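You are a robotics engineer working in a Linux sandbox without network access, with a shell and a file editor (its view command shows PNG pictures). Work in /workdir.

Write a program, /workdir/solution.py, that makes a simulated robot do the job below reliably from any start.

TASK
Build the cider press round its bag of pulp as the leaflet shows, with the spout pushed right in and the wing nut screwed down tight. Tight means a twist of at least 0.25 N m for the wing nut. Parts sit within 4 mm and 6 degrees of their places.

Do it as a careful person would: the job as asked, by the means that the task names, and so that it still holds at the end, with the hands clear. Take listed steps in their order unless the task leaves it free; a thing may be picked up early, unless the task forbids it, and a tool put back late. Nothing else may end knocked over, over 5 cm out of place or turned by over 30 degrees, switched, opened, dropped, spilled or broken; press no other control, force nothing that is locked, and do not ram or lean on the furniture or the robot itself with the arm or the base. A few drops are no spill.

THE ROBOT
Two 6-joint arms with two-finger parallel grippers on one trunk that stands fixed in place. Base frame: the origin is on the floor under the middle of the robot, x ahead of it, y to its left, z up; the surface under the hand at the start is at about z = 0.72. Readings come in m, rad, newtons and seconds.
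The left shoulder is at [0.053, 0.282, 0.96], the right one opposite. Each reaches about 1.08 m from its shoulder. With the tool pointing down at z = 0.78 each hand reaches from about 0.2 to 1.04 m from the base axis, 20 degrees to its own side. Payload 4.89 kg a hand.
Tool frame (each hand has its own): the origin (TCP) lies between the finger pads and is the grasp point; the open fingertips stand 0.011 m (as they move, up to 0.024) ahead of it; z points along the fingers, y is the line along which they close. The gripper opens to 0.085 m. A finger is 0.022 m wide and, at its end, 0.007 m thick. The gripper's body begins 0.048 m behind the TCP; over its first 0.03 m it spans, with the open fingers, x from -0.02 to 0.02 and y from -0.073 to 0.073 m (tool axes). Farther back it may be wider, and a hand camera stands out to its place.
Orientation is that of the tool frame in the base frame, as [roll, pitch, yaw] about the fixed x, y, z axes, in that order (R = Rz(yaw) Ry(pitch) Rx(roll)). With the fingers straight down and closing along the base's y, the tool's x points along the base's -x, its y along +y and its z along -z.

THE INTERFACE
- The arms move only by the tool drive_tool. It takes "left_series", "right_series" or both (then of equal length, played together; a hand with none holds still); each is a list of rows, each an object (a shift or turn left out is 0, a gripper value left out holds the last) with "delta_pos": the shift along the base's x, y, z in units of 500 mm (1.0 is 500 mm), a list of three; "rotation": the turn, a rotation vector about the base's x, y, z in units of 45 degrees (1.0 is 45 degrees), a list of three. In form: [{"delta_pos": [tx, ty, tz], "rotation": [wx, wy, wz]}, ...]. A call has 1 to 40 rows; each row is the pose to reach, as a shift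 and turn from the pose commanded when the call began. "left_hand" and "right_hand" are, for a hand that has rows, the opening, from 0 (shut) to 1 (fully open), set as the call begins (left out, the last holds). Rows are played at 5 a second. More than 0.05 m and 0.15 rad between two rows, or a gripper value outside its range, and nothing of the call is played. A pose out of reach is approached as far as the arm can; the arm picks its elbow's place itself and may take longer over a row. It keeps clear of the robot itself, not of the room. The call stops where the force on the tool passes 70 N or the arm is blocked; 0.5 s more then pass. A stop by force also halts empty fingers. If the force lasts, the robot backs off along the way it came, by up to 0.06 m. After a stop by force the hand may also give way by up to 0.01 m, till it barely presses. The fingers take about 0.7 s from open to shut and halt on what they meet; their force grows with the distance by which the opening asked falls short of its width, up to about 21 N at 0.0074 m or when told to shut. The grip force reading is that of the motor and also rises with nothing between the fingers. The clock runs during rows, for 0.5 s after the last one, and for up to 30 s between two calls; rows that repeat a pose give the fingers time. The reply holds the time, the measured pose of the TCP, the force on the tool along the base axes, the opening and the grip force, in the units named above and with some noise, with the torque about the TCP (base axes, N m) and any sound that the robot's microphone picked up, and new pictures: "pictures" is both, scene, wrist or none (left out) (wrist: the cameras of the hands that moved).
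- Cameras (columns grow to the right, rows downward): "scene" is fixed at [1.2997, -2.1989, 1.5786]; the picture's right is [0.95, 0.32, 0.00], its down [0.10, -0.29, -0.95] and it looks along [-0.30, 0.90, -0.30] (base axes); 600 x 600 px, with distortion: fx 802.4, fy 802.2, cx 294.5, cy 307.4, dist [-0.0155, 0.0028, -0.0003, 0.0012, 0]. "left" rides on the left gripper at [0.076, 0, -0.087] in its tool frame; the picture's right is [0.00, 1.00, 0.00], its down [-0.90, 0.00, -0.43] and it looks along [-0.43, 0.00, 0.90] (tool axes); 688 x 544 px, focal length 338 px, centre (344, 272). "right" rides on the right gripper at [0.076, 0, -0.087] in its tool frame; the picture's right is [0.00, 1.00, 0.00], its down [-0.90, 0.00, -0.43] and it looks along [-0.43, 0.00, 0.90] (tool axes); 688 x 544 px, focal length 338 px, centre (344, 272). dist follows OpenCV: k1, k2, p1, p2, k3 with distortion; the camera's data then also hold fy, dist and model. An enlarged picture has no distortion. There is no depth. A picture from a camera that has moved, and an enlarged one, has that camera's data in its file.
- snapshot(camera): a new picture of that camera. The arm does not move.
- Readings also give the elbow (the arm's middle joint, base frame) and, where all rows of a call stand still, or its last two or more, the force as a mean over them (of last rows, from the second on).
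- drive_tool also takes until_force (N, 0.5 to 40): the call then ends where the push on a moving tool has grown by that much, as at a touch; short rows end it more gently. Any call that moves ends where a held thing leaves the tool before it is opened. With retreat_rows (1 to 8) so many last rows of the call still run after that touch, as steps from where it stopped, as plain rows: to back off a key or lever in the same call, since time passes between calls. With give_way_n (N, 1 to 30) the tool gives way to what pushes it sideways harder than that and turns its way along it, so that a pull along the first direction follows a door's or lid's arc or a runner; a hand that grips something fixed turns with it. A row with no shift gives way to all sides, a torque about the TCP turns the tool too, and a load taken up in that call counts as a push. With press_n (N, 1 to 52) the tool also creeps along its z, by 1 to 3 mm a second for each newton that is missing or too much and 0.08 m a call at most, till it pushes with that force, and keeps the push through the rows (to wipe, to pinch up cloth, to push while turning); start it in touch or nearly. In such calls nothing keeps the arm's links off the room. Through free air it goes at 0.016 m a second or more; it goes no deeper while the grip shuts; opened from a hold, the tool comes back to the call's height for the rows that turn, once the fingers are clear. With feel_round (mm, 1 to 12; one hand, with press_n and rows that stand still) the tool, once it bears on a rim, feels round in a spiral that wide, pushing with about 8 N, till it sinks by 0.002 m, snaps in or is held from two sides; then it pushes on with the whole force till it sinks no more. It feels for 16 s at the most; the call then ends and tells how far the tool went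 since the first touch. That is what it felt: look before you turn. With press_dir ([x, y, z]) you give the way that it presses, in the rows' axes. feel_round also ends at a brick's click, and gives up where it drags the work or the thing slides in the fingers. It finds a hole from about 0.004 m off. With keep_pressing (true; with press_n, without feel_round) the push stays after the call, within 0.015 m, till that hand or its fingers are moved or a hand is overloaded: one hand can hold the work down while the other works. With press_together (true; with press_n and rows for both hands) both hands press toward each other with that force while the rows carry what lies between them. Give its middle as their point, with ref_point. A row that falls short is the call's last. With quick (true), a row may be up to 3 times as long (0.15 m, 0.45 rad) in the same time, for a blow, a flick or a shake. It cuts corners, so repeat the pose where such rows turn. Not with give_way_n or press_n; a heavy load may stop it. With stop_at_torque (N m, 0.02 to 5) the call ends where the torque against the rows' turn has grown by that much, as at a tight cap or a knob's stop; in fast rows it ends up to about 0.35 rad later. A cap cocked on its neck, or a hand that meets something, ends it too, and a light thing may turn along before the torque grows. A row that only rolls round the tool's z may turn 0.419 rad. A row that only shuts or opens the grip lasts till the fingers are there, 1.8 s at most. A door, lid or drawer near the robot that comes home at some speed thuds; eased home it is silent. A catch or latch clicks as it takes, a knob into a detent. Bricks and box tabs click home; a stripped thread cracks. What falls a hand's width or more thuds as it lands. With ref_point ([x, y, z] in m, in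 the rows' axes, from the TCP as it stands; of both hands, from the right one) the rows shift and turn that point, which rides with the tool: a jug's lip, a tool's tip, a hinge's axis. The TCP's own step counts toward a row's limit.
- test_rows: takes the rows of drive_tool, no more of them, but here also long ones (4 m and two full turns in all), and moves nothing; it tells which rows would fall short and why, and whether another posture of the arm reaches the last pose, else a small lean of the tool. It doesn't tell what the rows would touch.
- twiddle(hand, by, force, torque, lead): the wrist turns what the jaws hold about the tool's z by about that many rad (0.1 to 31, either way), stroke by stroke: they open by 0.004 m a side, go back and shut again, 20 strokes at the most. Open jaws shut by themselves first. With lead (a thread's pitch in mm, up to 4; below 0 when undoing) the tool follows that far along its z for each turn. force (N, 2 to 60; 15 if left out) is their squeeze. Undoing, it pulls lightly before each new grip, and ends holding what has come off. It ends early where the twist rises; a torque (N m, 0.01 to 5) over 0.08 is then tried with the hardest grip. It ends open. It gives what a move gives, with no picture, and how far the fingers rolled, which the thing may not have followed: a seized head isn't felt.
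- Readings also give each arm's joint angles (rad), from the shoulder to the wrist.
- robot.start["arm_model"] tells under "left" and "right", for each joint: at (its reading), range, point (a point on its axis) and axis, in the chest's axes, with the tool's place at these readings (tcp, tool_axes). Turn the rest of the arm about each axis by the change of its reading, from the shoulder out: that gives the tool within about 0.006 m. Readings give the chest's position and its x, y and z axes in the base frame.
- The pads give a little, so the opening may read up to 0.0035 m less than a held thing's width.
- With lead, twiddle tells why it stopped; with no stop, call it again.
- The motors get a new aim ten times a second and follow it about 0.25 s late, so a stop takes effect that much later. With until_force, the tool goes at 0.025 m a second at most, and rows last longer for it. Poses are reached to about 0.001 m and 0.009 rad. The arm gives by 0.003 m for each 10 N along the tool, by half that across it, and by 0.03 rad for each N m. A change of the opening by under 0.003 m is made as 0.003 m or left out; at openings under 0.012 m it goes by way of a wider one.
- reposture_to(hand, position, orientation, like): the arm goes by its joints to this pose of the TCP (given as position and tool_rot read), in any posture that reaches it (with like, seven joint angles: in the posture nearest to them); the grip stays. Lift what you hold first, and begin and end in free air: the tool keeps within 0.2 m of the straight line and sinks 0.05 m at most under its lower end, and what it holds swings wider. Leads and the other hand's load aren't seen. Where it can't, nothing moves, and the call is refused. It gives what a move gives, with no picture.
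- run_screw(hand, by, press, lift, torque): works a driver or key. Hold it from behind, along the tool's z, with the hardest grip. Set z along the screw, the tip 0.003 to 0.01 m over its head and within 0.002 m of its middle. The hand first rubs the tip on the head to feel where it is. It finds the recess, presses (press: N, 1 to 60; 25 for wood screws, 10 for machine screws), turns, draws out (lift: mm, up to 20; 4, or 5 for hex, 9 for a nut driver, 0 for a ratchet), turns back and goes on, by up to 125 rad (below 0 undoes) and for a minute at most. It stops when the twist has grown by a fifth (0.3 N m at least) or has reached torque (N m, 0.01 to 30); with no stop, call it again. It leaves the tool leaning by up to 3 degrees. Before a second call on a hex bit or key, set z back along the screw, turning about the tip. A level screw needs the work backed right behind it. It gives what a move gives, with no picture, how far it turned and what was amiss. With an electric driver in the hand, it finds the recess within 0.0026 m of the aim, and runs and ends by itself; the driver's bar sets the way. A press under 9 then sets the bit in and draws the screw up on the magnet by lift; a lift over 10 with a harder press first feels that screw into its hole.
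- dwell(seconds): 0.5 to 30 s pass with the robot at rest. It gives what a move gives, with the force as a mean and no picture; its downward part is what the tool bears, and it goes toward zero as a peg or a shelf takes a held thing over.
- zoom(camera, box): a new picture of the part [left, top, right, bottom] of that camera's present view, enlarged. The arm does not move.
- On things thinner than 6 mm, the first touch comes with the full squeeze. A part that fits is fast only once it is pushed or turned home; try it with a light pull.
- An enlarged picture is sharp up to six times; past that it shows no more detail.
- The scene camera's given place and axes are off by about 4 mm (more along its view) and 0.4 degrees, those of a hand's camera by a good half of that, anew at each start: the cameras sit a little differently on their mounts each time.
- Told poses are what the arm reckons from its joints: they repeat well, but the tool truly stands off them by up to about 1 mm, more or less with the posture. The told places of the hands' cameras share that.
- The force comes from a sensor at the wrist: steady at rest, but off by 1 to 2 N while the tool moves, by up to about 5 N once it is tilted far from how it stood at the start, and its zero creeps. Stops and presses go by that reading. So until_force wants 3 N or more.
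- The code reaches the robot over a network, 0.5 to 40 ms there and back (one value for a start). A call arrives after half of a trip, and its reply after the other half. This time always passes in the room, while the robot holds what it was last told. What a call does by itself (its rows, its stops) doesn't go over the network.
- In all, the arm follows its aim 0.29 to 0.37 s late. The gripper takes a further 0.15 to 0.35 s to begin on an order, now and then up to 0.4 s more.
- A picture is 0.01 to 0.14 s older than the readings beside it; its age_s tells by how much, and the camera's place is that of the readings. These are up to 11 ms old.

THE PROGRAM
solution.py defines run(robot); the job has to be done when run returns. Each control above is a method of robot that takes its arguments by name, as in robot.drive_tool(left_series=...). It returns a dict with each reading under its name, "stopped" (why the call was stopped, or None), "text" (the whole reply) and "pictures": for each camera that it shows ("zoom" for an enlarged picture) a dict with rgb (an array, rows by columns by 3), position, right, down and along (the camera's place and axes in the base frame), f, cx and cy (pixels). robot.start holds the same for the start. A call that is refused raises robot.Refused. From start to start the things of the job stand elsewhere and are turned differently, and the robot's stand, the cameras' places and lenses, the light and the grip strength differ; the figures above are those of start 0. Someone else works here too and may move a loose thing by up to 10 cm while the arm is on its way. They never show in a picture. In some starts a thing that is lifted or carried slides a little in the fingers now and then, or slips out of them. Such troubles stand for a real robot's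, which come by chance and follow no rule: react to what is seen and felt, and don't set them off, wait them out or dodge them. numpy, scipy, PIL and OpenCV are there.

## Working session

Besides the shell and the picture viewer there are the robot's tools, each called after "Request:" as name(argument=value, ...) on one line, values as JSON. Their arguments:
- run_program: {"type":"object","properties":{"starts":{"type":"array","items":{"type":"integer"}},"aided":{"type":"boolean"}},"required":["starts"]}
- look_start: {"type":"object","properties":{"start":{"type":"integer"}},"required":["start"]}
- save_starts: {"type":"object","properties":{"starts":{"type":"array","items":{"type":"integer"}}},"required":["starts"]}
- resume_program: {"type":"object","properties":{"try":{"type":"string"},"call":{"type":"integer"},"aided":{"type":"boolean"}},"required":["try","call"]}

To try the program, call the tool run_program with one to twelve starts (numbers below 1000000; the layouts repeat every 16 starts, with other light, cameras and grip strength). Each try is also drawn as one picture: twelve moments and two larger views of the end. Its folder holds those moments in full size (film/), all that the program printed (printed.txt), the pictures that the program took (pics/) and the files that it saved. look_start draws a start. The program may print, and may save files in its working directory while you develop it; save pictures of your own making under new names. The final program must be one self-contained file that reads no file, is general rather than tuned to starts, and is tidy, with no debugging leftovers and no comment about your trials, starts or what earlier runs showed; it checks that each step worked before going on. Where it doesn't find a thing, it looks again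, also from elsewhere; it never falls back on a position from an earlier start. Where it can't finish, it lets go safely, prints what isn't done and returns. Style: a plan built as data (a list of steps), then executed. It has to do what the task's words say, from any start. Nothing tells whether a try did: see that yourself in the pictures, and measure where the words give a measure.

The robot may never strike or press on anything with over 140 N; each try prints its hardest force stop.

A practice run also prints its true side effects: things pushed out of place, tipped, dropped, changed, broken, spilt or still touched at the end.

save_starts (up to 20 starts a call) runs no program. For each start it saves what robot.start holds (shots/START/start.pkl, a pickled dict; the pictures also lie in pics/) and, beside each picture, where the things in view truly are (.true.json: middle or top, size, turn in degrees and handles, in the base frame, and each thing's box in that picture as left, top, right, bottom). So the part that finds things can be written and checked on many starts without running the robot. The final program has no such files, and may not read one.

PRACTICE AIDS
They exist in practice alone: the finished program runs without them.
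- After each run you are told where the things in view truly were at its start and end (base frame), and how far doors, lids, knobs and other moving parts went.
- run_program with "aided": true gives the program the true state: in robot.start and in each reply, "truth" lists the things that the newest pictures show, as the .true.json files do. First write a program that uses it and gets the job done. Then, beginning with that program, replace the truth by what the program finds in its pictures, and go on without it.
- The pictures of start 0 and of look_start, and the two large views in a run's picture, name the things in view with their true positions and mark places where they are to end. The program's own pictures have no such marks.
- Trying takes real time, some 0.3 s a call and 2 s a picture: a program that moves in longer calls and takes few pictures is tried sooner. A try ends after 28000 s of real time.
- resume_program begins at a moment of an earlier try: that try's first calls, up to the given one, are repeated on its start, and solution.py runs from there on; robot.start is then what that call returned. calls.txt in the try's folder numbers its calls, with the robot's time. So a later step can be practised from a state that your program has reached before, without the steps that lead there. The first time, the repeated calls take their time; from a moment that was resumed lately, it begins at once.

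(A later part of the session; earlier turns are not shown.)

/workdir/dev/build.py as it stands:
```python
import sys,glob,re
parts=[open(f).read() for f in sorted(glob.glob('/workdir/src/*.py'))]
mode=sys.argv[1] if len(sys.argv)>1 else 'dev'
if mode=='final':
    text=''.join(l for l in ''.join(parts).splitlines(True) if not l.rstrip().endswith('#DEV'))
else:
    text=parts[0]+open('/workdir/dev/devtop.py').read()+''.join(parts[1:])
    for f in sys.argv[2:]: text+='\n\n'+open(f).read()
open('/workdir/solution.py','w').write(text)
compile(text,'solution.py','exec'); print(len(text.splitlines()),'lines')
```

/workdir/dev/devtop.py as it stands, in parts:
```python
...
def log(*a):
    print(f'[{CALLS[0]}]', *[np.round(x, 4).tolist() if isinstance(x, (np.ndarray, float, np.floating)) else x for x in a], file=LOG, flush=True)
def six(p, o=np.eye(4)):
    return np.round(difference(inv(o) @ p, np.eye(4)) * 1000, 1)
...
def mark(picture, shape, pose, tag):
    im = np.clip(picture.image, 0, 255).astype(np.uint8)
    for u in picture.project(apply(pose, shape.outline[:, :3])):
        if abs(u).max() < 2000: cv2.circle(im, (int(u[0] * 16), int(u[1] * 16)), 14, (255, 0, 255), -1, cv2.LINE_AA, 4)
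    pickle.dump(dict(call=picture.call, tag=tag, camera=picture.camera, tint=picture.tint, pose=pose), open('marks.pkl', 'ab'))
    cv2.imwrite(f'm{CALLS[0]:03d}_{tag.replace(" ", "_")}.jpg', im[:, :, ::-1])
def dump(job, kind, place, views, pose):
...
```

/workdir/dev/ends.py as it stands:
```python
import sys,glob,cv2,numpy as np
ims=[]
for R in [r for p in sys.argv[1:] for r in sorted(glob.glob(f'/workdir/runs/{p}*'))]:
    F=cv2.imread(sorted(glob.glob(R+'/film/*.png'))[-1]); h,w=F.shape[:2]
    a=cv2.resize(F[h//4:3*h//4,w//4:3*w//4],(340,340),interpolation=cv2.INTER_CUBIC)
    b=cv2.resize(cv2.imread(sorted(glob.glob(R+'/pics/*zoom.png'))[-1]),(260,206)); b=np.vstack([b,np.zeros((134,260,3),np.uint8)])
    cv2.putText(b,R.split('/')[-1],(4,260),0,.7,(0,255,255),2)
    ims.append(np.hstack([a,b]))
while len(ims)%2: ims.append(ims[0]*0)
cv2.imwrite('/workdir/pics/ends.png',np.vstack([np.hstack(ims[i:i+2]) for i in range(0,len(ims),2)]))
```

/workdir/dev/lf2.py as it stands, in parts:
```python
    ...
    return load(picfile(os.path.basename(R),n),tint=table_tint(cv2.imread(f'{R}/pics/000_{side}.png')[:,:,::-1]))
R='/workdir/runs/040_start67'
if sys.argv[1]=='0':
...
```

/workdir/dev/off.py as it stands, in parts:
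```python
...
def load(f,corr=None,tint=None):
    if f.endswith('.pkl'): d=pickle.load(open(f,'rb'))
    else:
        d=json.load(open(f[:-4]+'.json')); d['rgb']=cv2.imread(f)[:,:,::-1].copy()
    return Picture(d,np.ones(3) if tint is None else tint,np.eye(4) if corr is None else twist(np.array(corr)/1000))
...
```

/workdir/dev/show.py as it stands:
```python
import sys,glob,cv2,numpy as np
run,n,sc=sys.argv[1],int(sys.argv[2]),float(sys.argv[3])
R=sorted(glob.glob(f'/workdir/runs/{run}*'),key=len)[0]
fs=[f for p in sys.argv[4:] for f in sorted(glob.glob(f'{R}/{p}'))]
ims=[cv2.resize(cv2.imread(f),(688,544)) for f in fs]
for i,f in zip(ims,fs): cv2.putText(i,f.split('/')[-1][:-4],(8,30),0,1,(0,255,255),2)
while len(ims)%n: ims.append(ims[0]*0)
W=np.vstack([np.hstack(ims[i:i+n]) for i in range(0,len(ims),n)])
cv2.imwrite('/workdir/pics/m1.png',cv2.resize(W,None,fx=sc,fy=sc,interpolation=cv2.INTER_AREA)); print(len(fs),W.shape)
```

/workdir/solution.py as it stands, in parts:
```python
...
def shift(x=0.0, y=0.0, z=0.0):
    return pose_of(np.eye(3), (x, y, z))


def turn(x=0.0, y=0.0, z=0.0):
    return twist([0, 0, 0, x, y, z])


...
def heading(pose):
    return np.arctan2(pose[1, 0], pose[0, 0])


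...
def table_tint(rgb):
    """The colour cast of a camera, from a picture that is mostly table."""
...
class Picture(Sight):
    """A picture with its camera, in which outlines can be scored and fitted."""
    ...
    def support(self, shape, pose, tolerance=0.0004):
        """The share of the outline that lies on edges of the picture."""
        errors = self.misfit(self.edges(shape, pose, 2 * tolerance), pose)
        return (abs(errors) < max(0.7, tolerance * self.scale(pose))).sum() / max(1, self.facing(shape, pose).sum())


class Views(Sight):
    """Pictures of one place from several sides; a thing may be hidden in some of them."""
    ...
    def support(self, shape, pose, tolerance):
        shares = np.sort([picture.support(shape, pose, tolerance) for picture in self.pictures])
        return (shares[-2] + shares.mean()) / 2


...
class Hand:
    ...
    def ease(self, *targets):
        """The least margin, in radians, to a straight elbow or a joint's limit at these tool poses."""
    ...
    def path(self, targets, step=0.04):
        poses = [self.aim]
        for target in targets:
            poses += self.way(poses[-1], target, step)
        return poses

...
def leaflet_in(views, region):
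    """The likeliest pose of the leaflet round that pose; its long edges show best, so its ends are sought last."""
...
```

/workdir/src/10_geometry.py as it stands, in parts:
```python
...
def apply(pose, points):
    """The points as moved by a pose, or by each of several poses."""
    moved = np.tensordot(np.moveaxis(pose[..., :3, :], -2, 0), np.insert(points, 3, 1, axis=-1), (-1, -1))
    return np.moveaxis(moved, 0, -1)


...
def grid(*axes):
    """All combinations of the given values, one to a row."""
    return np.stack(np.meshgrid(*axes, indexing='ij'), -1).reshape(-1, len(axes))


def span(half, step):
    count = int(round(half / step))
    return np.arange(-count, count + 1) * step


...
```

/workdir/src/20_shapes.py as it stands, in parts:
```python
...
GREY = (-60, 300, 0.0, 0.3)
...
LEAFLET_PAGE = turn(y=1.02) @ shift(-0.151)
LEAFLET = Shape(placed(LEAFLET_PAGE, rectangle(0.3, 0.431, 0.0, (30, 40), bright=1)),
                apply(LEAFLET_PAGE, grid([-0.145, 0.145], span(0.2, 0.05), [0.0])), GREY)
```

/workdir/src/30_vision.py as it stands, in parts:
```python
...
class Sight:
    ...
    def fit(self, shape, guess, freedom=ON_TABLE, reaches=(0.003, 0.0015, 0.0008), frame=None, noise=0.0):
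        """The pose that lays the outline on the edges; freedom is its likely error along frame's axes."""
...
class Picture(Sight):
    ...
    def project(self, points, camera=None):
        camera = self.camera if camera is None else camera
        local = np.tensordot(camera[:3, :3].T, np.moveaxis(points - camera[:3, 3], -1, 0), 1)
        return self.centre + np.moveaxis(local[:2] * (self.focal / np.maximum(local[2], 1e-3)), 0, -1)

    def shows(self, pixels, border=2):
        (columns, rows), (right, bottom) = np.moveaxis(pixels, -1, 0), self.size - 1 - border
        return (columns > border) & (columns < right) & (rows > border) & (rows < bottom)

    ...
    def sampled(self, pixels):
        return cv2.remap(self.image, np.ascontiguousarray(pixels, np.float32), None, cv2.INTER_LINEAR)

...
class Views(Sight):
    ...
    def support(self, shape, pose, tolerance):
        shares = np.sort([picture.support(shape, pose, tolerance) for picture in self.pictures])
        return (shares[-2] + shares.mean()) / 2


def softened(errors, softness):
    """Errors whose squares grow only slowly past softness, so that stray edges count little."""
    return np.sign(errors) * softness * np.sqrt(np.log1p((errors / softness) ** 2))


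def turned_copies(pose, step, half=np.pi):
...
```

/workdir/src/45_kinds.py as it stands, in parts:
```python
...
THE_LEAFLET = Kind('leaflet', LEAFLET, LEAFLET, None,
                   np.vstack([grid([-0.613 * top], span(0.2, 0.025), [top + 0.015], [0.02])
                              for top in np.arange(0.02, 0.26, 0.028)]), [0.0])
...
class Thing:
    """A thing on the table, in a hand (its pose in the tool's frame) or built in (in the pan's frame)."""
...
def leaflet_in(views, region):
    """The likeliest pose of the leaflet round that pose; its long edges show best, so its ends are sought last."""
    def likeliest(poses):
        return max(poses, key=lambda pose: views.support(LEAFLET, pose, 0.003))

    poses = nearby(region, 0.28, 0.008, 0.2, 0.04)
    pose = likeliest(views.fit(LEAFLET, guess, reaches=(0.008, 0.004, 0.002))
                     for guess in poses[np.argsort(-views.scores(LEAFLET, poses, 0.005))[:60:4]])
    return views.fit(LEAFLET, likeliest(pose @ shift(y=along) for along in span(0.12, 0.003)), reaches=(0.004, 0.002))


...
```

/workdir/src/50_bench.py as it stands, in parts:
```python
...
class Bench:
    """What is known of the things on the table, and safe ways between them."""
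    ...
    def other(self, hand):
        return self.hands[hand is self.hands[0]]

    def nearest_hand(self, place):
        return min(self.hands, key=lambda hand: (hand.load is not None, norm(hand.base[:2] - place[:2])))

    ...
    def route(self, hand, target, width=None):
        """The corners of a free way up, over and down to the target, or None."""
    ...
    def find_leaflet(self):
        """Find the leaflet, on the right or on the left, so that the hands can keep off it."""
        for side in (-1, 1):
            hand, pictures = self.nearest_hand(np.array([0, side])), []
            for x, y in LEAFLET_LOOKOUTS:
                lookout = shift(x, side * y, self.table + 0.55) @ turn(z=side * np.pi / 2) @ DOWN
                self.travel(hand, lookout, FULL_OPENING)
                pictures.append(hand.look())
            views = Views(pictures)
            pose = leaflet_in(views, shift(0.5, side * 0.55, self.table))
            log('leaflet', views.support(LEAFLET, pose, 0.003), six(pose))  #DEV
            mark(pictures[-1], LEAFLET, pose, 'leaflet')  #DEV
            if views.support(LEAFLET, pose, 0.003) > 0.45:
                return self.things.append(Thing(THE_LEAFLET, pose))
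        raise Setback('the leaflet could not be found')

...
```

```bash
cd /workdir && cat > dev/lf3.py <<'E'
import sys,glob,json,os,time,importlib.util,cv2,numpy as np
spec=importlib.util.spec_from_file_location('S',os.environ.get('SOL','/workdir/solution.py')); S=importlib.util.module_from_spec(spec); sys.modules['S']=S; spec.loader.exec_module(S)
def pic(R,f,side):
    d=json.load(open(f[:-4]+'.json')); d['rgb']=cv2.imread(f)[:,:,::-1]
    return S.Picture(d,S.table_tint(cv2.imread(f'{R}/pics/000_{side}.png')[:,:,::-1]))
def ev(R,fs,side):
    v=S.Views([pic(R,f,side) for f in fs]); p=S.leaflet_in(v,S.shift(0.5,-0.55 if side=='right' else .55,S.NOMINAL_TABLE))
    print(R[-12:],side,[os.path.basename(f)[:3] for f in fs],round(v.support(S.LEAFLET,p,0.003),2),[round(q.support(S.LEAFLET,p,0.003),2) for q in v.pictures],np.round(p[:2,3]*1000),round(S.heading(p),3),flush=True)
    return v,p
if __name__=='__main__':
  for R in [r for p in sys.argv[1:] for r in sorted(glob.glob(f'/workdir/runs/{p}*'))]:
    fs=sorted(glob.glob(R+'/pics/*_right.png'))[1:]
    ev(R,fs[:2],'right')
    if R.endswith('103'):
        ev(R,fs[2:4],'right'); ev(R,sorted(glob.glob(R+'/pics/*_left.png'))[1:3],'left')
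E
(python dev/lf3.py 043 044 > /tmp/a.txt &  python dev/lf3.py 045 046 > /tmp/b.txt; wait); cat /tmp/a.txt /tmp/b.txt; python dev/show.py 046_start103 2 0.8 pics/004_right.png pics/006_right.png pics/019_right.png pics/022_right.png
```

```text
043_start100 right ['004', '006'] 0.76 [np.float64(0.81), np.float64(0.74)] [ 365. -564.] 0.03
043_start105 right ['004', '006'] 0.77 [np.float64(0.81), np.float64(0.76)] [ 383. -560.] -0.01
043_start108 right ['004', '006'] 0.76 [np.float64(0.73), np.float64(0.84)] [ 427. -505.] -0.008
043_start111 right ['004', '006'] 0.65 [np.float64(0.79), np.float64(0.6)] [ 524. -577.] -0.076
/044_start96 right ['004', '006'] 0.8 [np.float64(0.81), np.float64(0.79)] [ 396. -448.] -0.077
/044_start97 right ['004', '006'] 0.55 [np.float64(0.71), np.float64(0.5)] [ 373. -553.] 0.005
/044_start98 right ['004', '006'] 0.76 [np.float64(0.78), np.float64(0.76)] [ 433. -461.] 0.048
045_start106 right ['004', '006'] 0.79 [np.float64(0.82), np.float64(0.78)] [ 417. -450.] 0.089
045_start107 right ['004', '006'] 0.76 [np.float64(0.76), np.float64(0.76)] [ 417. -422.] 0.03
/045_start99 right ['004', '006'] 0.64 [np.float64(0.6), np.float64(0.76)] [ 367. -528.] 0.015
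046_start101 right ['004', '006'] 0.76 [np.float64(0.8), np.float64(0.75)] [ 361. -581.] 0.001
046_start102 right ['004', '006'] 0.74 [np.float64(0.79), np.float64(0.72)] [ 360. -554.] -0.013
046_start103 right ['004', '006'] 0.44 [np.float64(0.6), np.float64(0.39)] [ 371. -533.] 0.054
046_start103 right ['019', '022'] 0.52 [np.float64(0.64), np.float64(0.49)] [ 371. -532.] 0.055
046_start103 left ['010', '013'] 0.41 [np.float64(0.4), np.float64(0.44)] [672. 353.] -0.0
4 (1088, 1376, 3)
```

View /workdir/pics/m1.png

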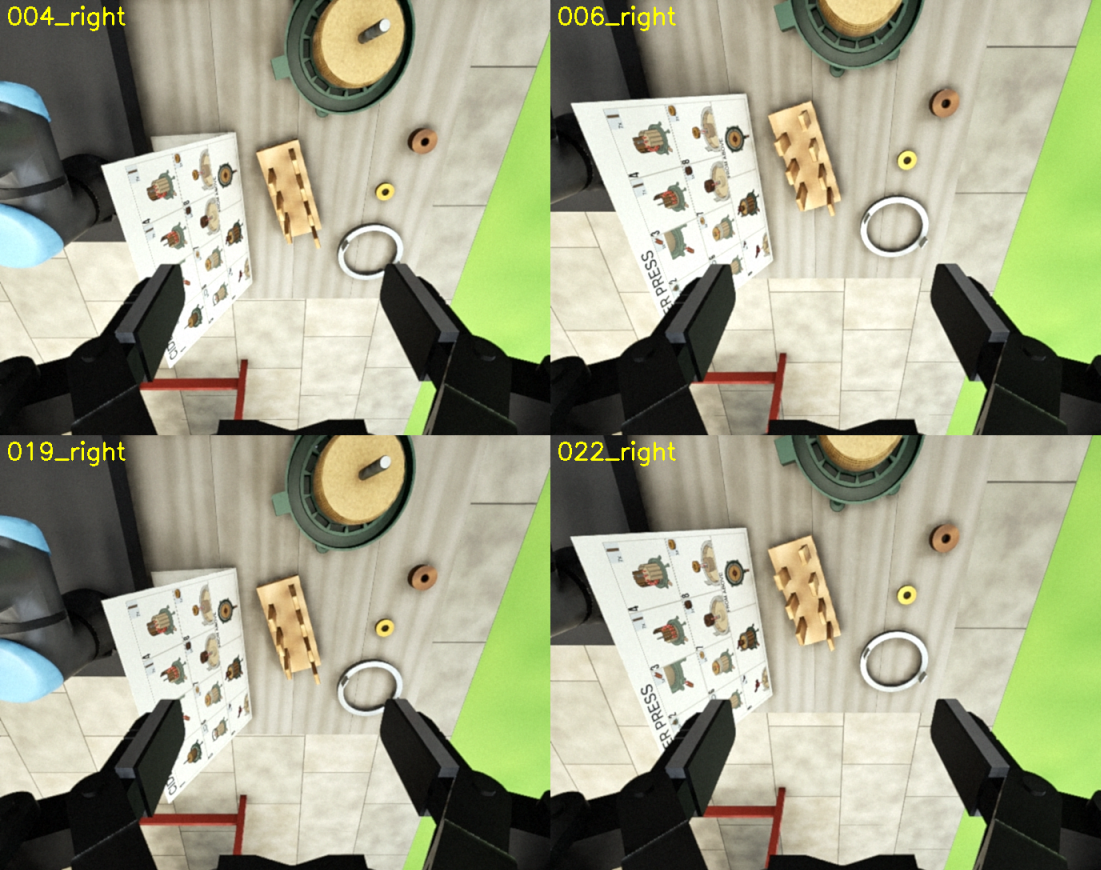

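```bash
cd /workdir && cat > dev/lf4.py <<'E'
exec(open('/workdir/dev/lf3.py').read().split("if __name__")[0])
import pickle
def agreement(v,p,s1=1,s2=6):
    pts=S.apply(p@S.LEAFLET_PAGE,S.grid(S.span(0.13,0.004),S.span(0.2,0.004),[0.0])).reshape(65,101,3)
    out=[];ok=True
    for q in v.pictures:
        px=q.project(pts); g=q.sampled(px).mean(2); m=q.shows(px)&(g>45)
        ok=ok&m
        out.append(cv2.GaussianBlur(g,(0,0),s1)-cv2.GaussianBlur(g,(0,0),s2))
    a,b=out
    a,b=a/(abs(a)+10),b/(abs(b)+10)
    return float((a*b).mean()),float(np.corrcoef(a.ravel(),b.ravel())[0,1])
cases=[]
for R in [r for p in sys.argv[2:] for r in sorted(glob.glob(f'/workdir/runs/{p}*'))]:
    fs=sorted(glob.glob(R+'/pics/*_right.png'))[1:]
    cases.append((R,fs[:2],'right',(0.5,-0.55),'T'))
    cases.append((R,fs[:2],'right',(0.85,-0.35),'F'))
    if R.endswith('103') or R.endswith('040_start67'):
        cases.append((R,fs[2:4],'right',(0.5,-0.55),'T')); cases.append((R,sorted(glob.glob(R+'/pics/*_left.png'))[1:3],'left',(0.5,0.55),'F'))
res=[]
for R,fs,side,reg,lab in cases:
    v=S.Views([pic(R,f,side) for f in fs]); p=S.leaflet_in(v,S.shift(*reg,S.NOMINAL_TABLE))
    res.append((R,fs,side,lab,p))
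    print(lab,R[-12:],side,round(v.support(S.LEAFLET,p,0.003),2),np.round(agreement(v,p),2),np.round(p[:2,3]*1000),flush=True)
pickle.dump(res,open(f'/tmp/lf{sys.argv[1]}.pkl','wb'))
E
(python dev/lf4.py 0 040_start67 042 043 044 > /tmp/a.txt 2>&1 &  python dev/lf4.py 1 045 046 > /tmp/b.txt 2>&1; wait); cat /tmp/a.txt /tmp/b.txt | sort; grep -n "NCC\|LEAFLET" src/*.py | cut -c1-140
```

```text
F /040_start67 left 0.32 [0.01 0.05] [670. 337.]
F /040_start67 right 0.42 [0.06 0.22] [ 595. -450.]
F /042_start70 right 0.31 [0.06 0.24] [ 579. -441.]
F /042_start83 right 0.39 [0.06 0.25] [ 597. -438.]
F /044_start96 right 0.24 [0.05 0.16] [ 566. -412.]
F /044_start97 right 0.44 [0.04 0.16] [ 595. -460.]
F /044_start98 right 0.22 [0.05 0.25] [ 868. -619.]
F /045_start99 right 0.39 [0.05 0.23] [ 593. -467.]
F 043_start100 right 0.32 [-0.   -0.04] [ 667. -503.]
F 043_start105 right 0.39 [-0.01 -0.07] [ 676. -368.]
F 043_start108 right 0.37 [0.03 0.12] [ 684. -450.]
F 043_start111 right 0.35 [0.03 0.19] [ 658. -437.]
F 045_start106 right 0.47 [-0.   -0.03] [ 673. -484.]
F 045_start107 right 0.3 [-0.02 -0.11] [ 827. -505.]
F 046_start101 right 0.33 [0.07 0.26] [ 578. -515.]
F 046_start102 right 0.3 [0.06 0.24] [ 578. -447.]
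F 046_start103 left 0.41 [-0.01 -0.06] [672. 353.]
F 046_start103 right 0.47 [0.04 0.18] [ 675. -476.]
T /040_start67 right 0.52 [0.31 0.67] [ 381. -537.]
T /040_start67 right 0.57 [0.32 0.67] [ 370. -534.]
T /042_start70 right 0.69 [0.31 0.64] [ 359. -551.]
T /042_start83 right 0.75 [0.32 0.7 ] [ 372. -533.]
T /044_start96 right 0.8 [0.4  0.84] [ 396. -448.]
T /044_start97 right 0.55 [0.3  0.64] [ 373. -553.]
T /044_start98 right 0.76 [0.42 0.88] [ 433. -461.]
T /045_start99 right 0.64 [0.31 0.66] [ 367. -528.]
T 043_start100 right 0.76 [0.31 0.65] [ 365. -564.]
T 043_start105 right 0.77 [0.31 0.64] [ 383. -560.]
T 043_start108 right 0.76 [0.39 0.83] [ 427. -505.]
T 043_start111 right 0.65 [0.38 0.96] [ 524. -577.]
T 045_start106 right 0.79 [0.43 0.91] [ 417. -450.]
T 045_start107 right 0.76 [0.44 0.93] [ 417. -422.]
T 046_start101 right 0.76 [0.27 0.58] [ 361. -581.]
T 046_start102 right 0.74 [0.3  0.64] [ 360. -554.]
T 046_start103 right 0.44 [0.32 0.66] [ 371. -533.]
T 046_start103 right 0.52 [0.32 0.67] [ 371. -532.]
src/20_shapes.py:193:LEAFLET_PAGE = turn(y=1.02) @ shift(-0.151)
src/20_shapes.py:194:LEAFLET = Shape(placed(LEAFLET_PAGE, rectangle(0.3, 0.431, 0.0, (30, 40), bright=1)),
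src/20_shapes.py:195:                apply(LEAFLET_PAGE, grid([-0.145, 0.145], span(0.2, 0.05), [0.0])), GREY)
src/45_kinds.py:58:THE_LEAFLET = Kind('leaflet', LEAFLET, LEAFLET, None,
src/45_kinds.py:132:        return max(poses, key=lambda pose: views.support(LEAFLET, pose, 0.003))
src/45_kinds.py:135:    pose = likeliest(views.fit(LEAFLET, guess, reaches=(0.008, 0.004, 0.002))
src/45_kinds.py:136:                     for guess in poses[np.argsort(-views.scores(LEAFLET, poses, 0.005))[:60:4]])
src/45_kinds.py:137:    return views.fit(LEAFLET, likeliest(pose @ shift(y=along) for along in span(0.12, 0.003)), reaches=(0.004, 0.002))
src/50_bench.py:7:LEAFLET_LOOKOUTS = [(0.45, 0.3), (0.53, 0.38)]
src/50_bench.py:142:            for x, y in LEAFLET_LOOKOUTS:
src/50_bench.py:148:            log('leaflet', views.support(LEAFLET, pose, 0.003), six(pose))  #DEV
src/50_bench.py:149:            mark(pictures[-1], LEAFLET, pose, 'leaflet')  #DEV
src/50_bench.py:150:            if views.support(LEAFLET, pose, 0.003) > 0.45:
src/50_bench.py:151:                return self.things.append(Thing(THE_LEAFLET, pose))
src/65_fallen.py:256:        hollow = [self.pan, *self.known(THE_LEAFLET), *self.known(A_RACK)]
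src/70_job.py:33:        places += list(apply(self.known(THE_LEAFLET)[0].pose, grid([0.03], [-0.2, 0.2], [0.0])))
```

```bash
cd /workdir && python - <<'E'
def rep(f,a,b):
    s=open(f).read(); assert s.count(a)==1,(f,a,s.count(a)); open(f,'w').write(s.replace(a,b))
rep('src/20_shapes.py',"""                apply(LEAFLET_PAGE, grid([-0.145, 0.145], span(0.2, 0.05), [0.0])), GREY)
""","""                apply(LEAFLET_PAGE, grid([-0.145, 0.145], span(0.2, 0.05), [0.0])), GREY)
LEAFLET_PRINT = np.array([apply(LEAFLET_PAGE, grid([x], span(0.2, 0.004), [0.0])) for x in span(0.13, 0.004)])
""")
rep('src/30_vision.py',"""        return (shares[-2] + shares.mean()) / 2
""","""        return (shares[-2] + shares.mean()) / 2

    def agreement(self, sheet):
        \"\"\"How alike the first two pictures show the pattern on a sheet, given as rows and columns of points.\"\"\"
        greys = [picture.sampled(picture.project(sheet)).mean(2) for picture in self.pictures]
        details = np.array([cv2.GaussianBlur(grey, (0, 0), 1) - cv2.GaussianBlur(grey, (0, 0), 6) for grey in greys])
        return np.corrcoef((details / (abs(details) + 10)).reshape(len(greys), -1))[0, 1]
""")
rep('src/45_kinds.py',"""    \"\"\"The likeliest pose of the leaflet round that pose; its long edges show best, so its ends are sought last.\"\"\"
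""","""    \"\"\"The pose of the leaflet round that pose, or None; its long edges show best, so its ends are sought last.\"\"\"
""")
rep('src/45_kinds.py',"""    return views.fit(LEAFLET, likeliest(pose @ shift(y=along) for along in span(0.12, 0.003)), reaches=(0.004, 0.002))
""","""    pose = views.fit(LEAFLET, likeliest(pose @ shift(y=along) for along in span(0.12, 0.003)), reaches=(0.004, 0.002))
    log('leaflet', views.support(LEAFLET, pose, 0.003), six(pose), views.agreement(apply(pose, LEAFLET_PRINT)))  #DEV
    return pose if views.support(LEAFLET, pose, 0.003) + views.agreement(apply(pose, LEAFLET_PRINT)) > 0.88 else None
""")
rep('src/50_bench.py',"LEAFLET_LOOKOUTS = [(0.45, 0.3), (0.53, 0.38)]","LEAFLET_LOOKOUTS = [(0.45, 0.3), (0.53, 0.38), (0.58, 0.27)]")
rep('src/50_bench.py',"""            views = Views(pictures)
            pose = leaflet_in(views, shift(0.5, side * 0.55, self.table))
            log('leaflet', views.support(LEAFLET, pose, 0.003), six(pose))  #DEV
            mark(pictures[-1], LEAFLET, pose, 'leaflet')  #DEV
            if views.support(LEAFLET, pose, 0.003) > 0.45:
                return self.things.append(Thing(THE_LEAFLET, pose))
""","""                if len(pictures) > 1:
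                    pose = leaflet_in(Views(pictures[-2:]), shift(0.5, side * 0.55, self.table))
                    if pose is not None:
                        return self.things.append(Thing(THE_LEAFLET, pose))
""")
E
python dev/build.py final && awk 'length>120{print FILENAME": "FNR}' solution.py; diff dev/bak/solution_final_045.py solution.py; cat > dev/lf5.py <<'E'
exec(open('/workdir/dev/lf3.py').read().split("if __name__")[0])
import pickle
T=[];F=[]
for R,fs,side,lab,p in pickle.load(open('/tmp/lf0.pkl','rb'))+pickle.load(open('/tmp/lf1.pkl','rb')):
    v=S.Views([pic(R,f,side) for f in fs]); (T if lab=='T' else F).append(v.support(S.LEAFLET,p,0.003)+v.agreement(S.apply(p,S.LEAFLET_PRINT)))
print('true',np.round(sorted(T),2)); print('false',np.round(sorted(F),2))
R='/workdir/runs/046_start103'
for fs,side,y in ((['004_right','006_right'],'right',-.55),(['010_left','013_left'],'left',.55)):
    p=S.leaflet_in(S.Views([pic(R,f'{R}/pics/{f}.png',side) for f in fs]),S.shift(.5,y,.72)); print(side,None if p is None else p[:2,3])
# the lookouts can be reached on every layout
class Rb: pass
for s in range(16):
    r=Rb(); r.start=pickle.load(open(f'/workdir/shots/{s}/start.pkl','rb')); b=S.Bench(r); out=[]
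    for side in (-1,1):
        h=b.nearest_hand(np.array([0,side])); keep=h.aim
        for x,y in S.LEAFLET_LOOKOUTS:
            t=S.shift(x,side*y,b.table+.55)@S.turn(z=side*np.pi/2)@S.DOWN
            o=b.other(h); oa=o.aim; o.aim=o.home
            out.append((round(float(h.ease(t)),2),b.route(h,t,.085) is not None)); h.aim=t; o.aim=oa
        h.aim=keep
    print(s,' '.join(f'{e}{"+" if k else "!"}' for e,k in out))
E
python dev/lf5.py
```

```text
2200 lines
285a286
> LEAFLET_PRINT = np.array([apply(LEAFLET_PAGE, grid([x], span(0.2, 0.004), [0.0])) for x in span(0.13, 0.004)])
491a493,498
>     def agreement(self, sheet):
>         """How alike the first two pictures show the pattern on a sheet, given as rows and columns of points."""
>         greys = [picture.sampled(picture.project(sheet)).mean(2) for picture in self.pictures]
>         details = np.array([cv2.GaussianBlur(grey, (0, 0), 1) - cv2.GaussianBlur(grey, (0, 0), 6) for grey in greys])
>         return np.corrcoef((details / (abs(details) + 10)).reshape(len(greys), -1))[0, 1]
> 
874c881
<     """The likeliest pose of the leaflet round that pose; its long edges show best, so its ends are sought last."""
---
>     """The pose of the leaflet round that pose, or None; its long edges show best, so its ends are sought last."""
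881c888,889
<     return views.fit(LEAFLET, likeliest(pose @ shift(y=along) for along in span(0.12, 0.003)), reaches=(0.004, 0.002))
---
>     pose = views.fit(LEAFLET, likeliest(pose @ shift(y=along) for along in span(0.12, 0.003)), reaches=(0.004, 0.002))
>     return pose if views.support(LEAFLET, pose, 0.003) + views.agreement(apply(pose, LEAFLET_PRINT)) > 0.88 else None
934c942
< LEAFLET_LOOKOUTS = [(0.45, 0.3), (0.53, 0.38)]
---
> LEAFLET_LOOKOUTS = [(0.45, 0.3), (0.53, 0.38), (0.58, 0.27)]
1073,1076c1081,1084
<             views = Views(pictures)
<             pose = leaflet_in(views, shift(0.5, side * 0.55, self.table))
<             if views.support(LEAFLET, pose, 0.003) > 0.45:
<                 return self.things.append(Thing(THE_LEAFLET, pose))
---
>                 if len(pictures) > 1:
>                     pose = leaflet_in(Views(pictures[-2:]), shift(0.5, side * 0.55, self.table))
>                     if pose is not None:
>                         return self.things.append(Thing(THE_LEAFLET, pose))
true [1.1  1.19 1.19 1.2  1.25 1.3  1.34 1.34 1.37 1.41 1.41 1.45 1.59 1.6
 1.64 1.64 1.69 1.7 ]
false [0.19 0.28 0.33 0.35 0.36 0.39 0.44 0.47 0.49 0.53 0.54 0.55 0.59 0.61
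 0.62 0.64 0.64 0.64]
right [ 0.37096928 -0.53306476]
left None
0 0.75+ 0.75+ 0.75+ 0.75+ 0.75+ 0.75+
1 0.75+ 0.75+ 0.75+ 0.75+ 0.75+ 0.75+
2 0.75+ 0.75+ 0.75+ 0.75+ 0.75+ 0.75+
3 0.75+ 0.75+ 0.75+ 0.75+ 0.75+ 0.75+
4 0.75+ 0.75+ 0.75+ 0.75+ 0.75+ 0.75+
5 0.75+ 0.75+ 0.75+ 0.75+ 0.75+ 0.75+
6 0.75+ 0.75+ 0.75+ 0.75+ 0.75+ 0.75+
7 0.75+ 0.75+ 0.75+ 0.75+ 0.75+ 0.75+
8 0.75+ 0.75+ 0.75+ 0.75+ 0.75+ 0.75+
9 0.75+ 0.75+ 0.75+ 0.75+ 0.75+ 0.75+
10 0.75+ 0.75+ 0.75+ 0.75+ 0.75+ 0.75+
11 0.75+ 0.75+ 0.75+ 0.75+ 0.75+ 0.75+
12 0.75+ 0.75+ 0.75+ 0.75+ 0.75+ 0.75+
13 0.75+ 0.75+ 0.75+ 0.75+ 0.75+ 0.75+
14 0.75+ 0.75+ 0.75+ 0.75+ 0.75+ 0.75+
15 0.75+ 0.75+ 0.75+ 0.75+ 0.75+ 0.75+
```

Request:
run_program(starts=[120,125,126,119,115])

```text
start 120: the program ran to its end; ended at 1147 s after 523 calls; force stops 0; side effects: none; picture: runs/047_start120/film.png
truly, at the start (base frame, m): press pan middle [0.533, -0.129, 0.84], turned 102.0 degrees; oak stave middle [0.518, -0.501, 0.79], turned 163.0 degrees; oak stave middle [0.536, -0.445, 0.79], turned 163.0 degrees; oak stave middle [0.553, -0.39, 0.79], turned 163.0 degrees; oak stave middle [0.57, -0.335, 0.79], turned 163.0 degrees; oak stave middle [0.474, -0.456, 0.79], turned 163.0 degrees; oak stave middle [0.491, -0.401, 0.79], turned 163.0 degrees; oak stave middle [0.508, -0.346, 0.79], turned 163.0 degrees; oak stave middle [0.556, 0.092, 0.79], turned -151.0 degrees; oak stave middle [0.528, 0.143, 0.79], turned -151.0 degrees; oak stave middle [0.5, 0.194, 0.79], turned -151.0 degrees; oak stave middle [0.472, 0.245, 0.79], turned -151.0 degrees; oak stave middle [0.493, 0.09, 0.79], turned -151.0 degrees; oak stave middle [0.465, 0.141, 0.79], turned -151.0 degrees; oak stave middle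 [0.437, 0.192, 0.79], turned -151.0 degrees; basket hoop middle [0.715, -0.465, 0.741], turned 3.0 degrees
truly, at the end (base frame, m): press pan middle [0.525, -0.131, 0.84], turned 101.0 degrees; oak stave middle [0.445, -0.164, 0.834], turned 25.0 degrees; oak stave middle [0.464, -0.19, 0.834], turned -130.0 degrees; oak stave middle [0.495, -0.205, 0.834], turned -104.0 degrees; oak stave middle [0.528, -0.206, 0.834], turned -78.0 degrees; oak stave middle [0.558, -0.193, 0.834], turned -53.0 degrees; oak stave middle [0.58, -0.167, 0.834], turned -27.0 degrees; oak stave middle [0.588, -0.135, 0.834], turned 179.0 degrees; oak stave middle [0.468, -0.073, 0.834], turned -53.0 degrees; oak stave middle [0.446, -0.098, 0.834], turned -27.0 degrees; oak stave middle [0.498, -0.059, 0.834], turned -79.0 degrees; oak stave middle [0.438, -0.131, 0.834], turned 179.0 degrees; oak stave middle [0.582, -0.102, 0.834], turned 24.0 degrees; oak stave middle [0.561, -0.075, 0.834], turned 50.0 degrees; oak stave middle [0.532, -0.061, 0.834], turned -104.0 degrees; basket hoop middle [0.512, -0.133, 0.903], turned -78.0 degrees
The press is built, and its wing nut is tight.

start 125: the program ran to its end; ended at 1126 s after 522 calls; force stops 0; side effects: none; picture: runs/047_start125/film.png
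truly, at the start (base frame, m): press pan middle [0.688, -0.184, 0.84], turned 104.0 degrees; oak stave middle [0.624, -0.592, 0.79], turned 180.0 degrees; oak stave middle [0.625, -0.534, 0.79], turned 180.0 degrees; oak stave middle [0.625, -0.476, 0.79], turned 180.0 degrees; oak stave middle [0.625, -0.418, 0.79], turned 180.0 degrees; oak stave middle [0.568, -0.563, 0.79], turned 180.0 degrees; oak stave middle [0.569, -0.505, 0.79], turned 180.0 degrees; oak stave middle [0.569, -0.447, 0.79], turned 180.0 degrees; oak stave middle [0.569, 0.034, 0.79], turned 165.0 degrees; oak stave middle [0.584, 0.09, 0.79], turned 165.0 degrees; oak stave middle [0.599, 0.146, 0.79], turned 165.0 degrees; oak stave middle [0.614, 0.202, 0.79], turned 165.0 degrees; oak stave middle [0.522, 0.076, 0.79], turned 165.0 degrees; oak stave middle [0.537, 0.132, 0.79], turned 165.0 degrees; oak stave middle [0.553, 0.188, 0.79], turned 165.0 degrees; basket hoop middle [0.803, -0.55, 0.741], turned -160.0 degrees
truly, at the end (base frame, m): press pan middle [0.681, -0.186, 0.84], turned 104.0 degrees; oak stave middle [0.685, -0.116, 0.834], turned 78.0 degrees; oak stave middle [0.602, -0.158, 0.834], turned -25.0 degrees; oak stave middle [0.652, -0.117, 0.834], turned -77.0 degrees; oak stave middle [0.595, -0.19, 0.834], turned -179.0 degrees; oak stave middle [0.602, -0.223, 0.834], turned 26.0 degrees; oak stave middle [0.623, -0.248, 0.834], turned -128.0 degrees; oak stave middle [0.654, -0.262, 0.834], turned -102.0 degrees; oak stave middle [0.716, -0.248, 0.834], turned 129.0 degrees; oak stave middle [0.737, -0.221, 0.834], turned 155.0 degrees; oak stave middle [0.745, -0.189, 0.834], turned 1.0 degrees; oak stave middle [0.622, -0.132, 0.834], turned 129.0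 degrees; oak stave middle [0.687, -0.262, 0.834], turned 104.0 degrees; oak stave middle [0.715, -0.13, 0.834], turned 52.0 degrees; oak stave middle [0.737, -0.156, 0.834], turned 26.0 degrees; basket hoop middle [0.67, -0.189, 0.903], turned -77.0 degrees
Setback while trying to put the hoop over the staves: the hoop slipped from the right hand.
The press is built, and its wing nut is tight.

start 126: the program ran to its end; ended at 1115 s after 527 calls; force stops 0; side effects: none; picture: runs/047_start126/film.png
truly, at the start (base frame, m): press pan middle [0.453, -0.09, 0.84], turned -94.0 degrees; oak stave middle [0.597, -0.503, 0.79], turned -164.0 degrees; oak stave middle [0.581, -0.448, 0.79], turned -164.0 degrees; oak stave middle [0.564, -0.392, 0.79], turned -164.0 degrees; oak stave middle [0.548, -0.336, 0.79], turned -164.0 degrees; oak stave middle [0.535, -0.491, 0.79], turned -164.0 degrees; oak stave middle [0.519, -0.436, 0.79], turned -164.0 degrees; oak stave middle [0.502, -0.38, 0.79], turned -164.0 degrees; oak stave middle [0.604, 0.133, 0.79], turned -160.0 degrees; oak stave middle [0.584, 0.188, 0.79], turned -160.0 degrees; oak stave middle [0.564, 0.242, 0.79], turned -160.0 degrees; oak stave middle [0.544, 0.296, 0.79], turned -160.0 degrees; oak stave middle [0.542, 0.141, 0.79], turned -160.0 degrees; oak stave middle [0.522, 0.196, 0.79], turned -160.0 degrees; oak stave middle [0.502, 0.25, 0.79], turned -160.0 degrees; basket hoop middle [0.738, -0.5, 0.741], turned -2.0 degrees
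truly, at the end (base frame, m): press pan middle [0.458, -0.09, 0.84], turned -94.0 degrees; oak stave middle [0.526, -0.142, 0.834], turned 137.0 degrees; oak stave middle [0.498, -0.161, 0.834], turned 112.0 degrees; oak stave middle [0.465, -0.166, 0.834], turned 86.0 degrees; oak stave middle [0.542, -0.113, 0.834], turned 163.0 degrees; oak stave middle [0.433, -0.157, 0.834], turned 60.0 degrees; oak stave middle [0.545, -0.08, 0.834], turned -171.0 degrees; oak stave middle [0.532, -0.049, 0.834], turned 35.0 degrees; oak stave middle [0.397, -0.103, 0.834], turned -171.0 degrees; oak stave middle [0.409, -0.134, 0.834], turned 35.0 degrees; oak stave middle [0.507, -0.026, 0.834], turned 60.0 degrees; oak stave middle [0.476, -0.017, 0.834], turned 86.0 degrees; oak stave middle [0.443, -0.022, 0.834], turned 112.0 degrees; oak stave middle [0.416, -0.041, 0.834], turned -43.0 degrees; oak stave middle [0.399, -0.069, 0.834], turned -17.0 degrees; basket hoop middle [0.471, -0.089, 0.903], turned -94.0 degrees
The press is built, and its wing nut is tight.

start 119: the program ran to its end; ended at 1484 s after 697 calls; force stops 0; side effects: none; picture: runs/047_start119/film.png
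truly, at the start (base frame, m): press pan middle [0.568, -0.161, 0.84], turned -74.0 degrees; oak stave middle [0.539, -0.526, 0.79], turned -163.0 degrees; oak stave middle [0.522, -0.47, 0.79], turned -163.0 degrees; oak stave middle [0.505, -0.415, 0.79], turned -163.0 degrees; oak stave middle [0.488, -0.359, 0.79], turned -163.0 degrees; oak stave middle [0.477, -0.514, 0.79], turned -163.0 degrees; oak stave middle [0.46, -0.459, 0.79], turned -163.0 degrees; oak stave middle [0.443, -0.404, 0.79], turned -163.0 degrees; oak stave middle [0.451, 0.056, 0.79], turned 178.0 degrees; oak stave middle [0.453, 0.114, 0.79], turned 178.0 degrees; oak stave middle [0.454, 0.172, 0.79], turned 178.0 degrees; oak stave middle [0.456, 0.23, 0.79], turned 178.0 degrees; oak stave middle [0.396, 0.087, 0.79], turned 178.0 degrees; oak stave middle [0.398, 0.145, 0.79], turned 178.0 degrees; oak stave middle [0.399, 0.203, 0.79], turned 178.0 degrees; basket hoop middle [0.705, -0.628, 0.741], turned -24.0 degrees
truly, at the end (base frame, m): press pan middle [0.571, -0.16, 0.84], turned -74.0 degrees; oak stave middle [0.517, -0.192, 0.834], turned -152.0 degrees; oak stave middle [0.539, -0.217, 0.834], turned 54.0 degrees; oak stave middle [0.57, -0.231, 0.834], turned 80.0 degrees; oak stave middle [0.632, -0.213, 0.834], turned 131.0 degrees; oak stave middle [0.603, -0.229, 0.834], turned 105.0 degrees; oak stave middle [0.514, -0.127, 0.834], turned 157.0 degrees; oak stave middle [0.508, -0.16, 0.834], turned -178.0 degrees; oak stave middle [0.651, -0.186, 0.834], turned -23.0 degrees; oak stave middle [0.627, -0.096, 0.834], turned 54.0 degrees; oak stave middle [0.657, -0.153, 0.834], turned -177.0 degrees; oak stave middle [0.533, -0.1, 0.834], turned -49.0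 degrees; oak stave middle [0.563, -0.084, 0.834], turned 106.0 degrees; oak stave middle [0.596, -0.083, 0.834], turned 80.0 degrees; oak stave middle [0.648, -0.121, 0.834], turned 28.0 degrees; basket hoop middle [0.583, -0.157, 0.903], turned 105.0 degrees
Setback while trying to stand stave 10 in its pocket: the stave slipped from the left hand.
Setback while trying to stand stave 10 in its pocket: the stave slipped from the left hand.
Setback while trying to stand stave 12 in its pocket: the stave slipped from the left hand.
Setback while trying to slip the washer on the spindle: the washer slipped from the right hand.
The press is built, and its wing nut is tight.

start 115: the program ran to its end; ended at 1105 s after 516 calls; force stops 0; side effects: none; picture: runs/047_start115/film.png
truly, at the start (base frame, m): press pan middle [0.526, -0.144, 0.84], turned -89.0 degrees; oak stave middle [0.506, -0.505, 0.79], turned 166.0 degrees; oak stave middle [0.52, -0.448, 0.79], turned 166.0 degrees; oak stave middle [0.534, -0.392, 0.79], turned 166.0 degrees; oak stave middle [0.548, -0.336, 0.79], turned 166.0 degrees; oak stave middle [0.459, -0.463, 0.79], turned 166.0 degrees; oak stave middle [0.473, -0.407, 0.79], turned 166.0 degrees; oak stave middle [0.487, -0.35, 0.79], turned 166.0 degrees; oak stave middle [0.454, 0.091, 0.79], turned 154.0 degrees; oak stave middle [0.479, 0.144, 0.79], turned 154.0 degrees; oak stave middle [0.504, 0.196, 0.79], turned 154.0 degrees; oak stave middle [0.529, 0.248, 0.79], turned 154.0 degrees; oak stave middle [0.416, 0.142, 0.79], turned 154.0 degrees; oak stave middle [0.441, 0.194, 0.79], turned 154.0 degrees; oak stave middle [0.466, 0.246, 0.79], turned 154.0 degrees; basket hoop middle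 [0.705, -0.544, 0.741], turned 17.0 degrees
truly, at the end (base frame, m): press pan middle [0.532, -0.144, 0.84], turned -89.0 degrees; oak stave middle [0.472, -0.162, 0.834], turned -166.0 degrees; oak stave middle [0.487, -0.191, 0.834], turned -140.0 degrees; oak stave middle [0.513, -0.211, 0.834], turned -114.0 degrees; oak stave middle [0.546, -0.219, 0.834], turned -89.0 degrees; oak stave middle [0.578, -0.211, 0.834], turned -63.0 degrees; oak stave middle [0.604, -0.189, 0.834], turned -37.0 degrees; oak stave middle [0.618, -0.159, 0.834], turned 169.0 degrees; oak stave middle [0.575, -0.075, 0.834], turned 66.0 degrees; oak stave middle [0.617, -0.125, 0.834], turned 14.0 degrees; oak stave middle [0.542, -0.069, 0.834], turned 91.0 degrees; oak stave middle [0.51, -0.077, 0.834], turned -63.0 degrees; oak stave middle [0.602, -0.095, 0.834], turned 40.0 degrees; oak stave middle [0.485, -0.098, 0.834], turned 143.0 degrees; oak stave middle [0.471, -0.129, 0.834], turned 168.0 degrees; basket hoop middle [0.544, -0.144, 0.903], turned -89.0 degrees
The press is built, and its wing nut is tight.
```

```bash
cd /workdir && cp solution.py dev/bak/solution_final_047.py && python dev/ends.py 047 046
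```

```text
(no output)
```

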